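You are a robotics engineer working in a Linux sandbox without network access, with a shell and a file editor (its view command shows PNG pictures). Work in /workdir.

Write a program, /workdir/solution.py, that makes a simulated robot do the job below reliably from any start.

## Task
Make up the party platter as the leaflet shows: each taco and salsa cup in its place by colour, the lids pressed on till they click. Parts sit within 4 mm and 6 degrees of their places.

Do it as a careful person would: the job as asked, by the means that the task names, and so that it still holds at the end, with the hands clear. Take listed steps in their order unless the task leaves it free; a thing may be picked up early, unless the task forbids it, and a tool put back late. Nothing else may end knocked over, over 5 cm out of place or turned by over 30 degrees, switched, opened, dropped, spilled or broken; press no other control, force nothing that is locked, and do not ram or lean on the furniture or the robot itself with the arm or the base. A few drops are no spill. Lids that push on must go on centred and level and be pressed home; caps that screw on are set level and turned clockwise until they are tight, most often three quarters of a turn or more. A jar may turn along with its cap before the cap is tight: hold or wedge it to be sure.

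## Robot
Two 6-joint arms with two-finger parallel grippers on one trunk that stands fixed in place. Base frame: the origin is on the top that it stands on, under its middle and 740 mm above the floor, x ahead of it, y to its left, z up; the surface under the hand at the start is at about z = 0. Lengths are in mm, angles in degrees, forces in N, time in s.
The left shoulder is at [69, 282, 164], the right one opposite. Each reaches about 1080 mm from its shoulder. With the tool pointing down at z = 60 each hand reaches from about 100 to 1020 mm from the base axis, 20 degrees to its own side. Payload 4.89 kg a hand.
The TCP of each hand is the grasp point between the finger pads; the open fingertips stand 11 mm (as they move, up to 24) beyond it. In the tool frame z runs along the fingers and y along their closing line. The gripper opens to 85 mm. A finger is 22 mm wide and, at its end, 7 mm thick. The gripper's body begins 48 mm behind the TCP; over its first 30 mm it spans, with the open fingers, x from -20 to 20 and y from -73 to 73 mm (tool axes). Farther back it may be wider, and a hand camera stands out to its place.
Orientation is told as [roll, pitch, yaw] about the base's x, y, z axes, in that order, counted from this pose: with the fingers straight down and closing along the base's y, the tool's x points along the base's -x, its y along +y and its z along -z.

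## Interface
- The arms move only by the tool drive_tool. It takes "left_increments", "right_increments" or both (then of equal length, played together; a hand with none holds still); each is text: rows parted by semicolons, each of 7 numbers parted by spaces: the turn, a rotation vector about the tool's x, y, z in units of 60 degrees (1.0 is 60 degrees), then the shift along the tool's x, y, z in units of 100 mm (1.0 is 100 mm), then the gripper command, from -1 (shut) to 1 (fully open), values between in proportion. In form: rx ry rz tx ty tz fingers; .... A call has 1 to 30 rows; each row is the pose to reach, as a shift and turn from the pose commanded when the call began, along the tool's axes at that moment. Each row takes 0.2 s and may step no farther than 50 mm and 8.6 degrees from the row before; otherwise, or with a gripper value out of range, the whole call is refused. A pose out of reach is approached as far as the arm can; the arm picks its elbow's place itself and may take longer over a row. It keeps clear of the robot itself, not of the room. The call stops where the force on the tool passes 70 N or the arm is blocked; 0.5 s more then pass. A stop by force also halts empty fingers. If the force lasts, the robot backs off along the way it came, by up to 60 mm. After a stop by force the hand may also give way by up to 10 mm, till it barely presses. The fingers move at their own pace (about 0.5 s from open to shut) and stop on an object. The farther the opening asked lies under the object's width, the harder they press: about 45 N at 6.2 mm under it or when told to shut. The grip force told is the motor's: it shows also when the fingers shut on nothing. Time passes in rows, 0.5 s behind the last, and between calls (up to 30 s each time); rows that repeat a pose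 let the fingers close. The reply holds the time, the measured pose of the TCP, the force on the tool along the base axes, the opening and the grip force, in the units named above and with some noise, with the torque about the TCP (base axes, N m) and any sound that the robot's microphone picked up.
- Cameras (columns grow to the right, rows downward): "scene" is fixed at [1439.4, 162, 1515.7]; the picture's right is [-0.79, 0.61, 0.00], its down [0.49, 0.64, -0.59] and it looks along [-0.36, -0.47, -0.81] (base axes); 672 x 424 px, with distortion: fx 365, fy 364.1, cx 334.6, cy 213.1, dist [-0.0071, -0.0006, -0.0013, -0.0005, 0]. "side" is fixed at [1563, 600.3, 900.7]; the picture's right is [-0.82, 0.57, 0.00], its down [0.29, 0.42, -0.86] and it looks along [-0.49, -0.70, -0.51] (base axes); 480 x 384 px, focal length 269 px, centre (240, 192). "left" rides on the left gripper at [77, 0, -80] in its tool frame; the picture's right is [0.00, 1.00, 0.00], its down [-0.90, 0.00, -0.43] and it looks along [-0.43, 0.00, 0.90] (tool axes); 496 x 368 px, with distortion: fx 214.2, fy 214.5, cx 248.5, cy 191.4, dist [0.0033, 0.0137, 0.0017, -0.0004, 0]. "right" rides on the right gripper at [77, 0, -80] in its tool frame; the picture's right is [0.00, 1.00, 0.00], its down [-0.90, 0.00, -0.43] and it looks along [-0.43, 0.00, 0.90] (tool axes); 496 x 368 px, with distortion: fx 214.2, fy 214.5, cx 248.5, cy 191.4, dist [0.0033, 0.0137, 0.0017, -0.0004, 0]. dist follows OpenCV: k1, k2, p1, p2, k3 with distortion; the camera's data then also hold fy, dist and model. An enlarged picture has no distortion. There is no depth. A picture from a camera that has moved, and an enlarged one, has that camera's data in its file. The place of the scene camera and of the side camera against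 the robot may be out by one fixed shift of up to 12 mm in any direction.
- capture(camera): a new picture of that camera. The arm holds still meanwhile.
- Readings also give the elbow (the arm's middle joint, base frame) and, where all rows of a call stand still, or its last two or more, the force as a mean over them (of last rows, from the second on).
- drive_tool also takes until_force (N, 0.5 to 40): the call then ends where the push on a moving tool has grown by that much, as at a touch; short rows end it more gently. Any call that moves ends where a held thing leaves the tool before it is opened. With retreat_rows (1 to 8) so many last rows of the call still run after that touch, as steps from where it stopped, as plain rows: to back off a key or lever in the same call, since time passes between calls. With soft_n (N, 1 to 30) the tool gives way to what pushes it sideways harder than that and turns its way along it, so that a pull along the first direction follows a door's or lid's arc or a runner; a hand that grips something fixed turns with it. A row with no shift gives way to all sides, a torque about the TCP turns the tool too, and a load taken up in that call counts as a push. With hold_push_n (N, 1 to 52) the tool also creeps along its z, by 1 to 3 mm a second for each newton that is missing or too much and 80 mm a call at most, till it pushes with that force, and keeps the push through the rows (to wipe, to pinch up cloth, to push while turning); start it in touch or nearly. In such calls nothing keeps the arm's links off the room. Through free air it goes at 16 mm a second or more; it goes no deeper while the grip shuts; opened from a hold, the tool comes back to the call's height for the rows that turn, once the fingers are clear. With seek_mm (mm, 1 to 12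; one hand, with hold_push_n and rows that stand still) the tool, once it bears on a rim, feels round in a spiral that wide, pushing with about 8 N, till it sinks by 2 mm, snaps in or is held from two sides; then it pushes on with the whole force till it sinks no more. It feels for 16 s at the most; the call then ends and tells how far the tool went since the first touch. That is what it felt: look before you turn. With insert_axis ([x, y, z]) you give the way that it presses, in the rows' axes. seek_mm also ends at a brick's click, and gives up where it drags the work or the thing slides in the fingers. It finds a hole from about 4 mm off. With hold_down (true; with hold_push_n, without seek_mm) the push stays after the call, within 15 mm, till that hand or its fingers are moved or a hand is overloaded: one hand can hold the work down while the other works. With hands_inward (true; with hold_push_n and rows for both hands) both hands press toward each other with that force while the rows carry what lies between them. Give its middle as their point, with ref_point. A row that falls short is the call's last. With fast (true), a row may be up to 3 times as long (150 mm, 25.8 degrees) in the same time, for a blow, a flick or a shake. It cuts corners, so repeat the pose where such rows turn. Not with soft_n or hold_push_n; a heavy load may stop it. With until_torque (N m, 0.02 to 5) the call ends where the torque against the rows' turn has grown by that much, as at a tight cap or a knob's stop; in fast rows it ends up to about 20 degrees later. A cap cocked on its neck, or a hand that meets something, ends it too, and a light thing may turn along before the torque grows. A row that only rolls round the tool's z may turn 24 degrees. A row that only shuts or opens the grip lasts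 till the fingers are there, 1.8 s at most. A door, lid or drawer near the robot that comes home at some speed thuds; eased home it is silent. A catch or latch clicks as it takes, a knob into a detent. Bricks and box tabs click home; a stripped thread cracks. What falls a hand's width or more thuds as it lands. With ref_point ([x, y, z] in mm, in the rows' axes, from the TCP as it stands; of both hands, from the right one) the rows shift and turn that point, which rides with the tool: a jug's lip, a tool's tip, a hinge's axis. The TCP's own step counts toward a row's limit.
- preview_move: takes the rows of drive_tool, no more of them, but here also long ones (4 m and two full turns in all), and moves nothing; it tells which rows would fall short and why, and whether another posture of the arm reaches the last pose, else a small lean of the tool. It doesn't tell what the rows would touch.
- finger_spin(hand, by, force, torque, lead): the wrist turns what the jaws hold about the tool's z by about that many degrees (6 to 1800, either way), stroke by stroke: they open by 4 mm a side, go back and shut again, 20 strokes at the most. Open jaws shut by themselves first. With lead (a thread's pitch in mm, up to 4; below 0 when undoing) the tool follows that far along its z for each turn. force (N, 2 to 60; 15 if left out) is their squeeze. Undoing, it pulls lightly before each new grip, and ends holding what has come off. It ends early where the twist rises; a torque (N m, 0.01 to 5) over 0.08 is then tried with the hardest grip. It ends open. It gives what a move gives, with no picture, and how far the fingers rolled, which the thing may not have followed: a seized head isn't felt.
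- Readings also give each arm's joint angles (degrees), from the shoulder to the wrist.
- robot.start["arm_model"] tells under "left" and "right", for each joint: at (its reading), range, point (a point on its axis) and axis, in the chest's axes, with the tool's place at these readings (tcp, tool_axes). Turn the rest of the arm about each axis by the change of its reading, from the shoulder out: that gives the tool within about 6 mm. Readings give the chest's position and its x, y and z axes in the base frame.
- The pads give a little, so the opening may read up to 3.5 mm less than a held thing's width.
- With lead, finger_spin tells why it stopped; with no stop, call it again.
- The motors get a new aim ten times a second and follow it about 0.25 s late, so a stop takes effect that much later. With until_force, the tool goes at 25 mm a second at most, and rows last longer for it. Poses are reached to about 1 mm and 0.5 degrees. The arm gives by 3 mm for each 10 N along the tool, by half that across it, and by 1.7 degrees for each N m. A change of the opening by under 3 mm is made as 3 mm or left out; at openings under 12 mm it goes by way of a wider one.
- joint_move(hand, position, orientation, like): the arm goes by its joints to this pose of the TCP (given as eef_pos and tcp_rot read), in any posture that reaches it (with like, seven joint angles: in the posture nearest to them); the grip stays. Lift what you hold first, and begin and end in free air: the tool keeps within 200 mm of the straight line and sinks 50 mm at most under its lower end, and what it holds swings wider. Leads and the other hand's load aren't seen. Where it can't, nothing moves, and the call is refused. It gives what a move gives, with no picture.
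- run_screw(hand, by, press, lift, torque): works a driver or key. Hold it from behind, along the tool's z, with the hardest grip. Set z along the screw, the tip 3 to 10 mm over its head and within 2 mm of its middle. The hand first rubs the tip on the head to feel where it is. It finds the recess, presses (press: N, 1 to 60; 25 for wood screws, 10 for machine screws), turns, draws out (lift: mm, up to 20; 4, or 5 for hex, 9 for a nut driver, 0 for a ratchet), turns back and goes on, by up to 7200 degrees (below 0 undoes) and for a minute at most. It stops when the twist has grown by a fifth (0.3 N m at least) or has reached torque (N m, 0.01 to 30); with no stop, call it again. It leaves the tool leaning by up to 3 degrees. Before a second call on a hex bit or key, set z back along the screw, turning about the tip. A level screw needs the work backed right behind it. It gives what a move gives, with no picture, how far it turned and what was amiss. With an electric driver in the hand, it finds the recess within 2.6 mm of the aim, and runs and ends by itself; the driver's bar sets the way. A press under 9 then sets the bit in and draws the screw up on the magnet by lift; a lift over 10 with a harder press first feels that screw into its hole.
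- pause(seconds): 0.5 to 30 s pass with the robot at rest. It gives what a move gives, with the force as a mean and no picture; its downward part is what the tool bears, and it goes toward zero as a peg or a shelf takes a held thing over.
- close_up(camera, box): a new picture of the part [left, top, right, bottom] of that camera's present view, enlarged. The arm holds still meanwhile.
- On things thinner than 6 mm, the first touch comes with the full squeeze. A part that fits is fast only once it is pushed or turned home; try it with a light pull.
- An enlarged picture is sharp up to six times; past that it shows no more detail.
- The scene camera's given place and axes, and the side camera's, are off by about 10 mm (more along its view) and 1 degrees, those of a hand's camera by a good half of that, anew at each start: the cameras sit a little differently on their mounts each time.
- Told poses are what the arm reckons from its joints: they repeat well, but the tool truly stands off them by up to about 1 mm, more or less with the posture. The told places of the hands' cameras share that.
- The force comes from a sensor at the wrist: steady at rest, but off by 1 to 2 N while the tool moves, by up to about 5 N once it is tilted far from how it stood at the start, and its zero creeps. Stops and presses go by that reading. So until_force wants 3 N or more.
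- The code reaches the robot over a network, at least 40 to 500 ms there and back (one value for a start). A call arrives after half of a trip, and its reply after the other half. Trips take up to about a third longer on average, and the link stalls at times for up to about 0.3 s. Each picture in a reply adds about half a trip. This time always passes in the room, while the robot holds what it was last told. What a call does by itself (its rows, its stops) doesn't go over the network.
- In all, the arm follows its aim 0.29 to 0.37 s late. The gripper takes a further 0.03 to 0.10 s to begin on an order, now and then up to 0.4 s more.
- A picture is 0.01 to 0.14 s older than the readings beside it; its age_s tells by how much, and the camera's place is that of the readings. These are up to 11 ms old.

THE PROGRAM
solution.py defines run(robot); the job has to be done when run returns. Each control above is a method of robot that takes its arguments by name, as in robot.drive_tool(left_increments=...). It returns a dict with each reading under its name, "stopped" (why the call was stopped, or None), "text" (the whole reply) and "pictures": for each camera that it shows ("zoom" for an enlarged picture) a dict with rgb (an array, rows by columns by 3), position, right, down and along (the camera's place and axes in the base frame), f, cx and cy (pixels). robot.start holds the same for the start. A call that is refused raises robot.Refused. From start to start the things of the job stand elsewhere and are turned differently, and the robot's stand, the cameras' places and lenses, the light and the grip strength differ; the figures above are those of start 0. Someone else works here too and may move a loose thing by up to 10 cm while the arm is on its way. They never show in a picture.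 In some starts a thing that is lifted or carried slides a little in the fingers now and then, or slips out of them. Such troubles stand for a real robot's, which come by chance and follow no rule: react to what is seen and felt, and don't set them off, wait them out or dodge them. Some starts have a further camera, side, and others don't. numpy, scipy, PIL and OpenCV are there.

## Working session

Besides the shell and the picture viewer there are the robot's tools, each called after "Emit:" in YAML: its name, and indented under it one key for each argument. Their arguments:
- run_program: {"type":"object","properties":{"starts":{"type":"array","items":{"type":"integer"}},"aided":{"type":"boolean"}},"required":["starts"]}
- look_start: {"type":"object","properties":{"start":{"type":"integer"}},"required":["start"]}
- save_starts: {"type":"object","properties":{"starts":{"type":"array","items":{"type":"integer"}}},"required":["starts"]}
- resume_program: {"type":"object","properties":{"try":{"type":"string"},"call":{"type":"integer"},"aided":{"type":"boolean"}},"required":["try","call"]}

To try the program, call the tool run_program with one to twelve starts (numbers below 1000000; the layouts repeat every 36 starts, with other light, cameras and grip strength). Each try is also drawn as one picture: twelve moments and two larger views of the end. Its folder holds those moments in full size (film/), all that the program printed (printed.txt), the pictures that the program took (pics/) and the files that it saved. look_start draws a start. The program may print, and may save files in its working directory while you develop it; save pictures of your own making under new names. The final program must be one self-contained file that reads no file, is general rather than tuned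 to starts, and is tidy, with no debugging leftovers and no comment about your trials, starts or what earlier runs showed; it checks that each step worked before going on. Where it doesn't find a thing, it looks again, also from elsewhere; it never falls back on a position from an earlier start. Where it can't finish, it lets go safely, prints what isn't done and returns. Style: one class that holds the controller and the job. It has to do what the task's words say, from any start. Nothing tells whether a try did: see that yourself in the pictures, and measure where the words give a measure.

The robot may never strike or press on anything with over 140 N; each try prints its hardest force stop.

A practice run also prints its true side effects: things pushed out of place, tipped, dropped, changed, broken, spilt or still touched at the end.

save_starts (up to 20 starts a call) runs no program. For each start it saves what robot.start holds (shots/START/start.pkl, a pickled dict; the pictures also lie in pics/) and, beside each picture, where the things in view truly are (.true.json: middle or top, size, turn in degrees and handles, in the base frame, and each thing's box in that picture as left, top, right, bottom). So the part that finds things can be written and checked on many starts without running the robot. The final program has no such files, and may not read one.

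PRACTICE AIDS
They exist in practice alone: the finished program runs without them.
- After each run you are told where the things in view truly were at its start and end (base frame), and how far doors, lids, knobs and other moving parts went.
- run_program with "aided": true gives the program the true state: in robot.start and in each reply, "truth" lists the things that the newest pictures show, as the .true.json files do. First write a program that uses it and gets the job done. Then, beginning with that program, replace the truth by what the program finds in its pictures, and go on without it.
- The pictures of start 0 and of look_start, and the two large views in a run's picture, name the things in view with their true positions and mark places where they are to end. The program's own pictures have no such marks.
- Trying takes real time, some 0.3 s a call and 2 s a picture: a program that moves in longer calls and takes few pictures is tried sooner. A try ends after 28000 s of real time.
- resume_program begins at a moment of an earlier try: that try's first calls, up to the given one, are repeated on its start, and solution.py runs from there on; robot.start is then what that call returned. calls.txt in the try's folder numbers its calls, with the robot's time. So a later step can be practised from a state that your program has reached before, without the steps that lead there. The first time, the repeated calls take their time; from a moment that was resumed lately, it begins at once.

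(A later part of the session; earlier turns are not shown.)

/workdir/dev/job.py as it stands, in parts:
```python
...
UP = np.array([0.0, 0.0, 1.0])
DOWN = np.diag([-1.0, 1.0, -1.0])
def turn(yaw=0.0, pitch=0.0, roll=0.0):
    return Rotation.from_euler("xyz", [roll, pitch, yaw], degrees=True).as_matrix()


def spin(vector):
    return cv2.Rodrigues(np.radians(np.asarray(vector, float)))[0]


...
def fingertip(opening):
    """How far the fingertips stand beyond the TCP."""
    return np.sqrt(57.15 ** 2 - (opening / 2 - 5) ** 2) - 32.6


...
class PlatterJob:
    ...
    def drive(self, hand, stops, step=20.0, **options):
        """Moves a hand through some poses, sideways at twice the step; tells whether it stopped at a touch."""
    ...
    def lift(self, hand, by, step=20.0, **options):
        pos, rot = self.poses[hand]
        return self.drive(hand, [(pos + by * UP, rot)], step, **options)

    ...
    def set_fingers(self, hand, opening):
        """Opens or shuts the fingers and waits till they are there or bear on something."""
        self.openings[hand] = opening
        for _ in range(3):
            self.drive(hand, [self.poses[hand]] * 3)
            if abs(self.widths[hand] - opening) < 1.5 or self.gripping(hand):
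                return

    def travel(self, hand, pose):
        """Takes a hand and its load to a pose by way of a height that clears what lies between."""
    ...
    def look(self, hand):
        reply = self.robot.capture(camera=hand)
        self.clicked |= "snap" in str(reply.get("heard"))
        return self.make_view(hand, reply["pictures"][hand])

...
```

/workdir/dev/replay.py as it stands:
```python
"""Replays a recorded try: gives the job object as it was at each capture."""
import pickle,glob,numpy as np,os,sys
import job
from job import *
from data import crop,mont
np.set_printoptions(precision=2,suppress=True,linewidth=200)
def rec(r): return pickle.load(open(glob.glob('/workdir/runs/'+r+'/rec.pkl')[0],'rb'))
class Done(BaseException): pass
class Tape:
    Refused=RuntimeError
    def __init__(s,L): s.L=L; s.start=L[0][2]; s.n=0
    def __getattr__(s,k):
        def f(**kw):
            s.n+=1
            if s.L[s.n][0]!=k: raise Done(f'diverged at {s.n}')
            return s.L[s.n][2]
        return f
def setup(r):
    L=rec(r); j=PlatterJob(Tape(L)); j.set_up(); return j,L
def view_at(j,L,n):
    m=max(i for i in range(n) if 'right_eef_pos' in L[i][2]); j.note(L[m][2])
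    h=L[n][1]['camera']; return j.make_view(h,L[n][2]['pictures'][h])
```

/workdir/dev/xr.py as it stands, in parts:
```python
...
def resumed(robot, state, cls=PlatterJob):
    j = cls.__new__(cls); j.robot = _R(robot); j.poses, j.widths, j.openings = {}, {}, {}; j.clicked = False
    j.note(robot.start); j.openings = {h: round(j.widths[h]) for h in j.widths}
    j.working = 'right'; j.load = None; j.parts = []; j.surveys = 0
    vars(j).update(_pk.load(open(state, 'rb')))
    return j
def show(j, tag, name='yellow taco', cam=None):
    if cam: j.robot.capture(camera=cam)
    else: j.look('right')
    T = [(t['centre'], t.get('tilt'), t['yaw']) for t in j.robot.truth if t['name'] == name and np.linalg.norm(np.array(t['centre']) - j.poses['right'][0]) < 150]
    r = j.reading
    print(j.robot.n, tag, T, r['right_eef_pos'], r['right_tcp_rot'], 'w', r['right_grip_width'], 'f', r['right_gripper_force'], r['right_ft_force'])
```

Emit:
resume_program:
  try: "021_start44"
  call: 94
  aided: true

```text
start 44: the program ran to its end; ended at 217 s after 26 calls; force stops 0; side effects: platter taco0 is still touched; picture: runs/024_start44/film.png
truly, at the start (base frame, mm): party platter middle [500.0, -70.0, 37.0], turned 90.0 degrees; yellow taco middle [357.0, -368.0, 41.0], turned -175.0 degrees; purple taco middle [535.0, 235.0, 43.0], turned -180.0 degrees; red taco middle [415.0, 235.0, 43.0], turned -180.0 degrees; yellow taco middle [535.0, -375.0, 43.0], turned -180.0 degrees; purple taco middle [475.0, -375.0, 43.0], turned -180.0 degrees; red taco middle [475.0, 235.0, 43.0], turned -180.0 degrees; red salsa cup middle [689.0, -324.0, 29.0], turned -126.0 degrees; green salsa cup middle [675.0, -121.0, 29.0], turned 0.0 degrees; white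 salsa cup middle [679.0, -205.0, 29.0], turned 155.0 degrees; cup lid middle [689.0, 35.0, 18.0], turned 25.0 degrees; cup lid middle [637.0, 168.0, 18.0], turned 81.0 degrees; cup lid middle [635.0, 296.0, 18.0], turned -120.0 degrees; taco rail middle [475.0, 235.0, 34.0], turned -180.0 degrees; green prep board middle [440.0, -70.0, 6.0], turned 90.0 degrees; platter leaflet middle [273.0, -70.0, 145.0], turned 90.0 degrees
truly, at the end (base frame, mm): party platter middle [500.0, -70.0, 37.0], turned 90.0 degrees; yellow taco middle [525.0, -375.0, 143.0], turned 180.0 degrees; purple taco middle [535.0, 235.0, 43.0], turned -180.0 degrees; red taco middle [415.0, 235.0, 43.0], turned -180.0 degrees; yellow taco middle [457.0, -219.0, 50.0], turned 90.0 degrees; purple taco middle [456.0, -161.0, 50.0], turned 90.0 degrees; red taco middle [456.0, -100.0, 50.0], turned 90.0 degrees; red salsa cup middle [689.0, -324.0, 29.0], turned -126.0 degrees; green salsa cup middle [675.0, -121.0, 29.0], turned 0.0 degrees; white salsa cup middle [679.0, -205.0, 29.0], turned 155.0 degrees; cup lid middle [689.0, 35.0, 18.0], turned 25.0 degrees; cup lid middle [637.0, 168.0, 18.0], turned 81.0 degrees; cup lid middle [635.0, 296.0, 18.0], turned -120.0 degrees; taco rail middle [484.0, -375.0, 34.0], turned 180.0 degrees; loose red shirt middle [378.0, 497.0, 44.0], its own corners (two of the hem, then the upper outer ends) [[473.0, 507.0, 5.0], [368.0, 478.0, 2.0], [458.0, 627.0, 12.0], [448.0, 438.0, 1.0]], the middle of its top edge [267.0, 530.0, 5.0], 12% lying open; taco rail middle [475.0, 235.0, 34.0], turned -180.0 degrees
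8 lying [([338.0, -373.0, 26.0], 79, 176.0)] [335.3, -375.1, 150.8] [0.0, 0.1, -90.1] w 85.1 f 0.1 [0.3, 0.0, -0.2]
strain 0.0 [ 338.48961799 -373.03423743   34.43448867]
False
12 down [([338.0, -373.0, 26.0], 79, 176.0)] [338.4, -372.8, 34.4] [0.3, -0.1, -94.2] w 75.1 f 0.0 [0.0, -0.1, -0.1]
14 ask 63 [([338.0, -373.0, 26.0], 79, 176.0)] [338.5, -372.8, 34.5] [0.4, -0.1, -94.2] w 63.3 f 0.1 [0.3, 0.2, 0.0]
16 ask 60 [([338.0, -373.0, 26.0], 79, 176.0)] [338.5, -372.8, 34.4] [0.4, -0.1, -94.2] w 59.9 f 0.0 [0.2, 0.0, 0.0]
18 ask 57 [([338.0, -373.0, 26.0], 79, 176.0)] [338.5, -372.8, 34.7] [0.4, -0.1, -94.2] w 58.1 f 3.6 [0.5, 0.4, 1.2]
20 ask 54 [([338.0, -373.0, 26.0], 79, 176.0)] [339.1, -372.8, 35.0] [0.4, -0.1, -94.2] w 56.2 f 12.3 [1.0, 0.1, 1.4]
22 lifted [([338.0, -373.0, 106.0], 79, 176.0)] [338.5, -372.6, 114.8] [0.4, -0.1, -94.2] w 56.2 f 11.8 [0.2, -0.2, -0.9]
24 slant 20 [([522.0, -376.0, 142.0], 59, -180.0)] [519.6, -376.0, 149.8] [19.8, 0.0, -90.1] w 56.2 f 11.7 [1.1, 0.3, -1.1]
26 slant 40 [([525.0, -375.0, 143.0], 39, 180.0)] [519.6, -374.8, 150.4] [39.9, 0.0, -90.2] w 56.2 f 12.8 [2.3, 0.6, -0.9]
```

```bash
cd /workdir/dev && tail -5 ../runs/024_start44/calls.txt; cat > t45.py <<'E'
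from replay import *
L=rec('024_start44')
ims=[L[n][2]['pictures']['right']['rgb'] for n in (8,12,20,22,24,26)]
cv2.imwrite('/tmp/a.png',cv2.cvtColor(np.vstack([np.hstack(ims[:3]),np.hstack(ims[3:])]),cv2.COLOR_RGB2BGR))
for n in range(1,9):
    o=L[n][2]
    print(n,L[n][0],o.get('right_eef_pos'),o.get('right_ft_force'),[(t['name'],t['centre']) for t in o['truth'] if 'rail' in t['name']])
E
python3 t45.py
```

```text
116 211.9 s capture
117 214.4 s drive_tool
118 214.6 s capture
119 216.5 s drive_tool
120 216.6 s capture
1 drive_tool [339.0, -375.1, 133.9] [-1.1, -0.1, -0.8] [('taco rail', [475.0, -375.0, 34.0])]
2 drive_tool [338.7, -374.8, 76.3] [-1.1, 1.8, 4.1] [('taco rail', [475.0, -375.0, 34.0])]
3 drive_tool [337.9, -374.4, 75.8] [-3.8, 0.3, 2.0] [('taco rail', [481.0, -375.0, 34.0])]
4 drive_tool [378.8, -376.2, 143.2] [-1.2, 0.1, -0.4] [('taco rail', [484.0, -375.0, 34.0])]
5 drive_tool [335.3, -375.0, 149.7] [0.8, 0.0, 0.1] [('taco rail', [484.0, -375.0, 34.0])]
6 drive_tool [335.3, -375.1, 150.8] [0.3, 0.0, -0.2] [('taco rail', [484.0, -375.0, 34.0])]
7 capture None None [('taco rail', [484.0, -375.0, 34.0])]
8 capture None None [('taco rail', [484.0, -375.0, 34.0])]
```

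View /tmp/a.png

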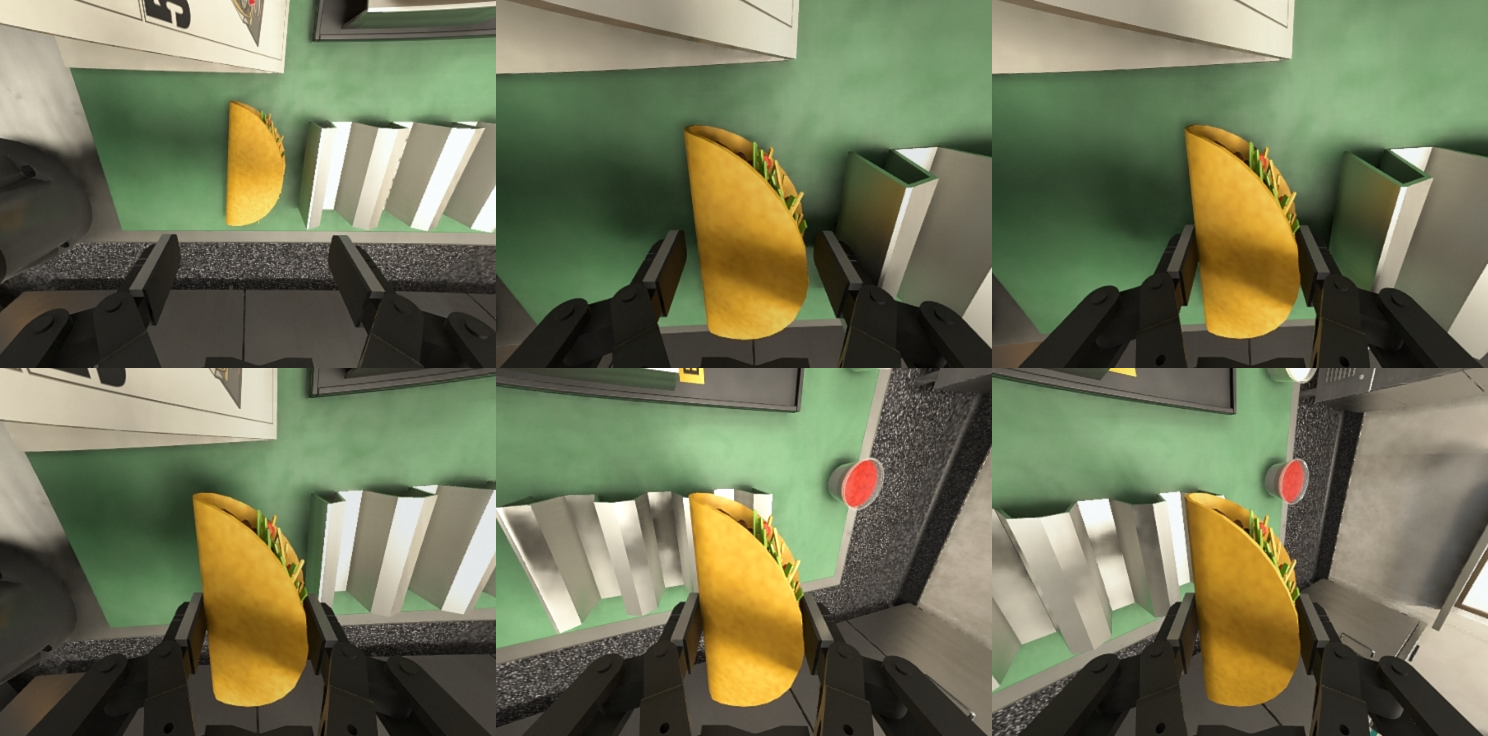

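```bash
cd /workdir/dev && cat > x4.py <<'E'
S, CY, CZ = 35, 9, 41.5
def run(robot):
    j = resumed(robot, '/workdir/dev/state44.pkl'); h = 'right'; j.openings[h] = 54
    try:
        s = np.radians(S); a = np.array([np.sin(s), 0, -np.cos(s)]); w = np.array([np.cos(s), 0, np.sin(s)])
        c = np.array([484 + CY, -375, 14 + CZ])
        pos = c + 18.4 * w + (7.2 - fingertip(56)) * a
        rot = spin([0, -S, 0]) @ turn(-90) @ DOWN
        j.drive(h, [(pos + 70 * UP, rot), (pos + 15 * UP, rot)])
        print(j.drive(h, [(pos - 3 * UP, rot)], 2.5, until_force=3), pos); show(j, 'down')
        j.set_fingers(h, 62); show(j, 'open')
        p = j.poses[h][0]
        j.drive(h, [(p - 12 * a, rot)], 5); show(j, 'back')
        j.drive(h, [(p - 70 * a, rot)]); show(j, 'away')
        j.travel(h, (np.array([500, -375, 165.]), turn(-90) @ DOWN)); show(j, 'above')
    finally:
        _pk.dump(j.robot.log, open('rec.pkl', 'wb'))
E
cat job.py xr.py x4.py > ../solution.py
```

```text
(no output)
```

Emit:
resume_program:
  try: "024_start44"
  call: 119
  aided: true

```text
start 44: the program ran to its end; ended at 228 s after 11 calls; force stops 0; side effects: none; picture: runs/025_start44/film.png
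truly, at the start (base frame, mm): party platter middle [500.0, -70.0, 37.0], turned 90.0 degrees; yellow taco middle [357.0, -368.0, 41.0], turned -175.0 degrees; purple taco middle [535.0, 235.0, 43.0], turned -180.0 degrees; red taco middle [415.0, 235.0, 43.0], turned -180.0 degrees; yellow taco middle [535.0, -375.0, 43.0], turned -180.0 degrees; purple taco middle [475.0, -375.0, 43.0], turned -180.0 degrees; red taco middle [475.0, 235.0, 43.0], turned -180.0 degrees; red salsa cup middle [689.0, -324.0, 29.0], turned -126.0 degrees; green salsa cup middle [675.0, -121.0, 29.0], turned 0.0 degrees; white salsa cup middle [679.0, -205.0, 29.0], turned 155.0 degrees; cup lid middle [689.0, 35.0, 18.0], turned 25.0 degrees; cup lid middle [637.0, 168.0, 18.0], turned 81.0 degrees; cup lid middle [635.0, 296.0, 18.0], turned -120.0 degrees; taco rail middle [475.0, 235.0, 34.0], turned -180.0 degrees; green prep board middle [440.0, -70.0, 6.0], turned 90.0 degrees; platter leaflet middle [273.0, -70.0, 145.0], turned 90.0 degrees
truly, at the end (base frame, mm): party platter middle [500.0, -70.0, 37.0], turned 90.0 degrees; yellow taco middle [484.0, -375.0, 43.0], turned 180.0 degrees; purple taco middle [535.0, 235.0, 43.0], turned -180.0 degrees; red taco middle [415.0, 235.0, 43.0], turned -180.0 degrees; yellow taco middle [457.0, -219.0, 50.0], turned 90.0 degrees; purple taco middle [456.0, -161.0, 50.0], turned 90.0 degrees; red taco middle [456.0, -100.0, 50.0], turned 90.0 degrees; red salsa cup middle [689.0, -324.0, 29.0], turned -126.0 degrees; green salsa cup middle [675.0, -121.0, 29.0], turned 0.0 degrees; white salsa cup middle [679.0, -205.0, 29.0], turned 155.0 degrees; cup lid middle [689.0, 35.0, 18.0], turned 25.0 degrees; cup lid middle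 [637.0, 168.0, 18.0], turned 81.0 degrees; cup lid middle [635.0, 296.0, 18.0], turned -120.0 degrees; taco rail middle [484.0, -375.0, 34.0], turned 180.0 degrees; loose red shirt middle [378.0, 497.0, 44.0], its own corners (two of the hem, then the upper outer ends) [[473.0, 507.0, 5.0], [368.0, 478.0, 2.0], [458.0, 627.0, 12.0], [448.0, 438.0, 1.0]], the middle of its top edge [267.0, 530.0, 5.0], 12% lying open; taco rail middle [475.0, 235.0, 34.0], turned -180.0 degrees
True [ 500.89264529 -375.           76.3075554 ]
3 down [([505.0, -375.0, 69.0], 44, 180.0)] [500.9, -375.1, 76.6] [35.2, -0.1, -89.8] w 56.2 f 12.1 [2.0, 0.5, -1.1]
5 open [([505.0, -375.0, 67.0], 57, 180.0)] [500.9, -375.1, 76.5] [35.2, -0.1, -89.8] w 61.4 f 0.3 [1.2, 0.2, -0.6]
7 back [([505.0, -375.0, 67.0], 60, 180.0)] [493.8, -374.9, 86.9] [34.8, 0.2, -90.3] w 61.4 f 0.1 [1.8, 0.6, -0.6]
9 away [([484.0, -375.0, 43.0], 0, 180.0)] [461.2, -374.7, 133.3] [35.0, 0.2, -89.8] w 61.4 f 0.0 [2.2, 0.6, -0.5]
11 above [([484.0, -375.0, 43.0], 0, 180.0)] [500.1, -375.0, 165.4] [-0.1, -0.3, -90.0] w 61.4 f 0.1 [0.1, 0.2, -0.1]
```

```bash
cd /workdir/dev && cat > x5.py <<'E'
VARIANTS = [(25, 5, 'up'), (25, 10, 'along'), (35, 14, 'along'), (35, 9, 'up'), (15, 2, 'up'), (35, 4, 'along'), (45, 15, 'along'), (25, 0, 'along')]
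def tt(j, name, near):
    return min((t for t in j.robot.truth if t['name'] == name), key=lambda t: np.linalg.norm(np.array(t['centre'])[:2] - near))
def run(robot):
    j = resumed(robot, '/workdir/dev/state44.pkl'); h = 'right'; j.openings[h] = 54
    try:
        for S, CY, how in VARIANTS:
            rail = tt(j, 'taco rail', [480, -375])['centre']
            s = np.radians(S); a = np.array([np.sin(s), 0, -np.cos(s)]); w = np.array([np.cos(s), 0, np.sin(s)])
            c = np.array([rail[0] + CY, rail[1], 14 + 41])
            pos = c + 18.4 * w + (7.2 - fingertip(56)) * a
            rot = spin([0, -S, 0]) @ turn(-90) @ DOWN
            j.travel(h, (pos + 70 * UP, rot)); j.drive(h, [(pos + 15 * UP, rot)])
            touch = j.drive(h, [(pos - 6 * UP, rot)], 2.5, until_force=3); dz = j.poses[h][0][2] - pos[2]
            j.set_fingers(h, 62); f = j.reading['right_ft_force']
            p = j.poses[h][0]
            j.drive(h, [(p - 70 * a if how == 'along' else p + 70 * UP, rot)])
            j.travel(h, (np.array([480, -375, 165.]), turn(-90) @ DOWN)); j.look(h)
            t = tt(j, 'yellow taco', [480, -375]); rail2 = tt(j, 'taco rail', [480, -375])['centre']
            print(S, CY, how, touch, round(dz, 1), f, '->', t['centre'], t.get('tilt'), 'rail', rail2)
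            if t.get('tilt', 0) > 5: break
            rot = turn(90) @ DOWN; pos = np.array(t['centre']) + 38.5 * UP
            j.openings[h] = 52; j.travel(h, (pos + 60 * UP, rot)); j.drive(h, [(pos, rot)]); j.set_fingers(h, 35); j.lift(h, 70)
            rot = spin([0, 22, 0]) @ turn(90) @ DOWN
            pos = np.array([300, -375, 17.]) - 67 * rot[:, 2]
            j.travel(h, (pos + 70 * UP, rot)); j.drive(h, [(pos, rot)], 10); j.set_fingers(h, 55); j.drive(h, [(pos - 80 * rot[:, 2], rot)])
            j.openings[h] = 72; j.travel(h, (np.array([335, -375, 130.]), turn(-90) @ DOWN)); j.look(h)
            t = tt(j, 'yellow taco', [330, -375])
            if t.get('tilt', 0) < 70: print('not lying', t); break
            yaw = t['yaw'] if np.cos(np.radians(t['yaw'])) > 0 else t['yaw'] + 180
            rot = turn(yaw - 90) @ DOWN; pos = np.r_[t['centre'][0] + 0.5, t['centre'][1], 14.5 + fingertip(55)]
            j.drive(h, [(pos + 60 * UP, rot), (pos, rot)]); j.set_fingers(h, 54); j.lift(h, 100)
    finally:
        _pk.dump(j.robot.log, open('rec.pkl', 'wb'))
E
cat job.py xr.py x5.py > ../solution.py
```

```text
(no output)
```

Emit:
resume_program:
  try: "024_start44"
  call: 119
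  aided: true

```text
start 44: the program ran to its end; ended at 357 s after 67 calls; force stops 0; side effects: platter taco0 is still touched; picture: runs/026_start44/film.png
truly, at the start (base frame, mm): party platter middle [500.0, -70.0, 37.0], turned 90.0 degrees; yellow taco middle [357.0, -368.0, 41.0], turned -175.0 degrees; purple taco middle [535.0, 235.0, 43.0], turned -180.0 degrees; red taco middle [415.0, 235.0, 43.0], turned -180.0 degrees; yellow taco middle [535.0, -375.0, 43.0], turned -180.0 degrees; purple taco middle [475.0, -375.0, 43.0], turned -180.0 degrees; red taco middle [475.0, 235.0, 43.0], turned -180.0 degrees; red salsa cup middle [689.0, -324.0, 29.0], turned -126.0 degrees; green salsa cup middle [675.0, -121.0, 29.0], turned 0.0 degrees; white salsa cup middle [679.0, -205.0, 29.0], turned 155.0 degrees; cup lid middle [689.0, 35.0, 18.0], turned 25.0 degrees; cup lid middle [637.0, 168.0, 18.0], turned 81.0 degrees; cup lid middle [635.0, 296.0, 18.0], turned -120.0 degrees; taco rail middle [475.0, 235.0, 34.0], turned -180.0 degrees; green prep board middle [440.0, -70.0, 6.0], turned 90.0 degrees; platter leaflet middle [273.0, -70.0, 145.0], turned 90.0 degrees
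truly, at the end (base frame, mm): party platter middle [500.0, -70.0, 37.0], turned 90.0 degrees; yellow taco middle [477.0, -375.0, 143.0], turned 1.0 degrees; purple taco middle [535.0, 235.0, 43.0], turned -180.0 degrees; red taco middle [415.0, 235.0, 43.0], turned -180.0 degrees; yellow taco middle [457.0, -219.0, 50.0], turned 90.0 degrees; purple taco middle [456.0, -161.0, 50.0], turned 90.0 degrees; red taco middle [456.0, -100.0, 50.0], turned 90.0 degrees; red salsa cup middle [689.0, -324.0, 29.0], turned -126.0 degrees; green salsa cup middle [675.0, -121.0, 29.0], turned 0.0 degrees; white salsa cup middle [679.0, -205.0, 29.0], turned 155.0 degrees; cup lid middle [689.0, 35.0, 18.0], turned 25.0 degrees; cup lid middle [637.0, 168.0, 18.0], turned 81.0 degrees; cup lid middle [635.0, 296.0, 18.0], turned -120.0 degrees; taco rail middle [483.0, -375.0, 34.0], turned 180.0 degrees; loose red shirt middle [378.0, 497.0, 44.0], its own corners (two of the hem, then the upper outer ends) [[473.0, 507.0, 5.0], [368.0, 478.0, 2.0], [458.0, 627.0, 12.0], [448.0, 438.0, 1.0]], the middle of its top edge [267.0, 530.0, 5.0], 12% lying open; taco rail middle [475.0, 235.0, 34.0], turned -180.0 degrees
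25 5 up True 0.1 [3.2, 0.0, 1.8] -> [482.0, -375.0, 43.0] 0 rail [483.0, -375.0, 34.0]
25 10 along True 6.4 [0.8, 0.5, 0.0] -> [483.0, -375.0, 43.0] 0 rail [483.0, -375.0, 34.0]
35 14 along True -3.9 [0.9, 0.4, -0.2] -> [483.0, -374.0, 43.0] 0 rail [483.0, -375.0, 34.0]
35 9 up True 0.3 [1.9, 0.4, -0.2] -> [477.0, -375.0, 143.0] 113 rail [483.0, -375.0, 34.0]
```

```bash
cd /workdir/dev && sed -i "s/^VARIANTS = .*/VARIANTS = [(25, 7, 'along'), (25, 2, 'along'), (30, 9, 'along'), (30, 4, 'along'), (15, 3, 'along'), (25, 14, 'along'), (30, 17, 'along'), (25, -2, 'along'), (30, 21, 'along')]/" x5.py && cat job.py xr.py x5.py > ../solution.py
```

```text
(no output)
```

Emit:
resume_program:
  try: "024_start44"
  call: 119
  aided: true

```text
start 44: the program ran to its end; ended at 441 s after 107 calls; force stops 0; side effects: none; picture: runs/027_start44/film.png
truly, at the start (base frame, mm): party platter middle [500.0, -70.0, 37.0], turned 90.0 degrees; yellow taco middle [357.0, -368.0, 41.0], turned -175.0 degrees; purple taco middle [535.0, 235.0, 43.0], turned -180.0 degrees; red taco middle [415.0, 235.0, 43.0], turned -180.0 degrees; yellow taco middle [535.0, -375.0, 43.0], turned -180.0 degrees; purple taco middle [475.0, -375.0, 43.0], turned -180.0 degrees; red taco middle [475.0, 235.0, 43.0], turned -180.0 degrees; red salsa cup middle [689.0, -324.0, 29.0], turned -126.0 degrees; green salsa cup middle [675.0, -121.0, 29.0], turned 0.0 degrees; white salsa cup middle [679.0, -205.0, 29.0], turned 155.0 degrees; cup lid middle [689.0, 35.0, 18.0], turned 25.0 degrees; cup lid middle [637.0, 168.0, 18.0], turned 81.0 degrees; cup lid middle [635.0, 296.0, 18.0], turned -120.0 degrees; taco rail middle [475.0, 235.0, 34.0], turned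 -180.0 degrees; green prep board middle [440.0, -70.0, 6.0], turned 90.0 degrees; platter leaflet middle [273.0, -70.0, 145.0], turned 90.0 degrees
truly, at the end (base frame, mm): party platter middle [500.0, -70.0, 37.0], turned 90.0 degrees; yellow taco middle [532.0, -374.0, 61.0], turned 0.0 degrees; purple taco middle [535.0, 235.0, 43.0], turned -180.0 degrees; red taco middle [415.0, 235.0, 43.0], turned -180.0 degrees; yellow taco middle [457.0, -219.0, 50.0], turned 90.0 degrees; purple taco middle [456.0, -161.0, 50.0], turned 90.0 degrees; red taco middle [456.0, -100.0, 50.0], turned 90.0 degrees; red salsa cup middle [689.0, -324.0, 29.0], turned -126.0 degrees; green salsa cup middle [675.0, -121.0, 29.0], turned 0.0 degrees; white salsa cup middle [679.0, -205.0, 29.0], turned 155.0 degrees; cup lid middle [689.0, 35.0, 18.0], turned 25.0 degrees; cup lid middle [637.0, 168.0, 18.0], turned 81.0 degrees; cup lid middle [635.0, 296.0, 18.0], turned -120.0 degrees; taco rail middle [482.0, -375.0, 34.0], turned 179.0 degrees; loose red shirt middle [378.0, 497.0, 44.0], its own corners (two of the hem, then the upper outer ends) [[473.0, 507.0, 5.0], [368.0, 478.0, 2.0], [458.0, 627.0, 12.0], [448.0, 438.0, 1.0]], the middle of its top edge [267.0, 530.0, 5.0], 12% lying open; taco rail middle [475.0, 235.0, 34.0], turned -180.0 degrees
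25 7 along True 0.9 [1.7, 0.2, 0.8] -> [483.0, -376.0, 43.0] 0 rail [484.0, -375.0, 34.0]
25 2 along True 1.6 [2.8, -0.9, 1.6] -> [481.0, -375.0, 43.0] 0 rail [482.0, -375.0, 34.0]
30 9 along True 0.4 [2.6, -0.1, 0.7] -> [483.0, -375.0, 43.0] 0 rail [483.0, -375.0, 34.0]
30 4 along True 1.4 [2.8, -2.0, 2.7] -> [480.0, -375.0, 43.0] 0 rail [482.0, -375.0, 34.0]
15 3 along True 4.2 [-0.2, 0.0, 0.2] -> [480.0, -375.0, 43.0] 0 rail [482.0, -375.0, 34.0]
25 14 along True 7.0 [1.7, -0.1, 0.1] -> [532.0, -374.0, 61.0] 115 rail [482.0, -375.0, 34.0]
```

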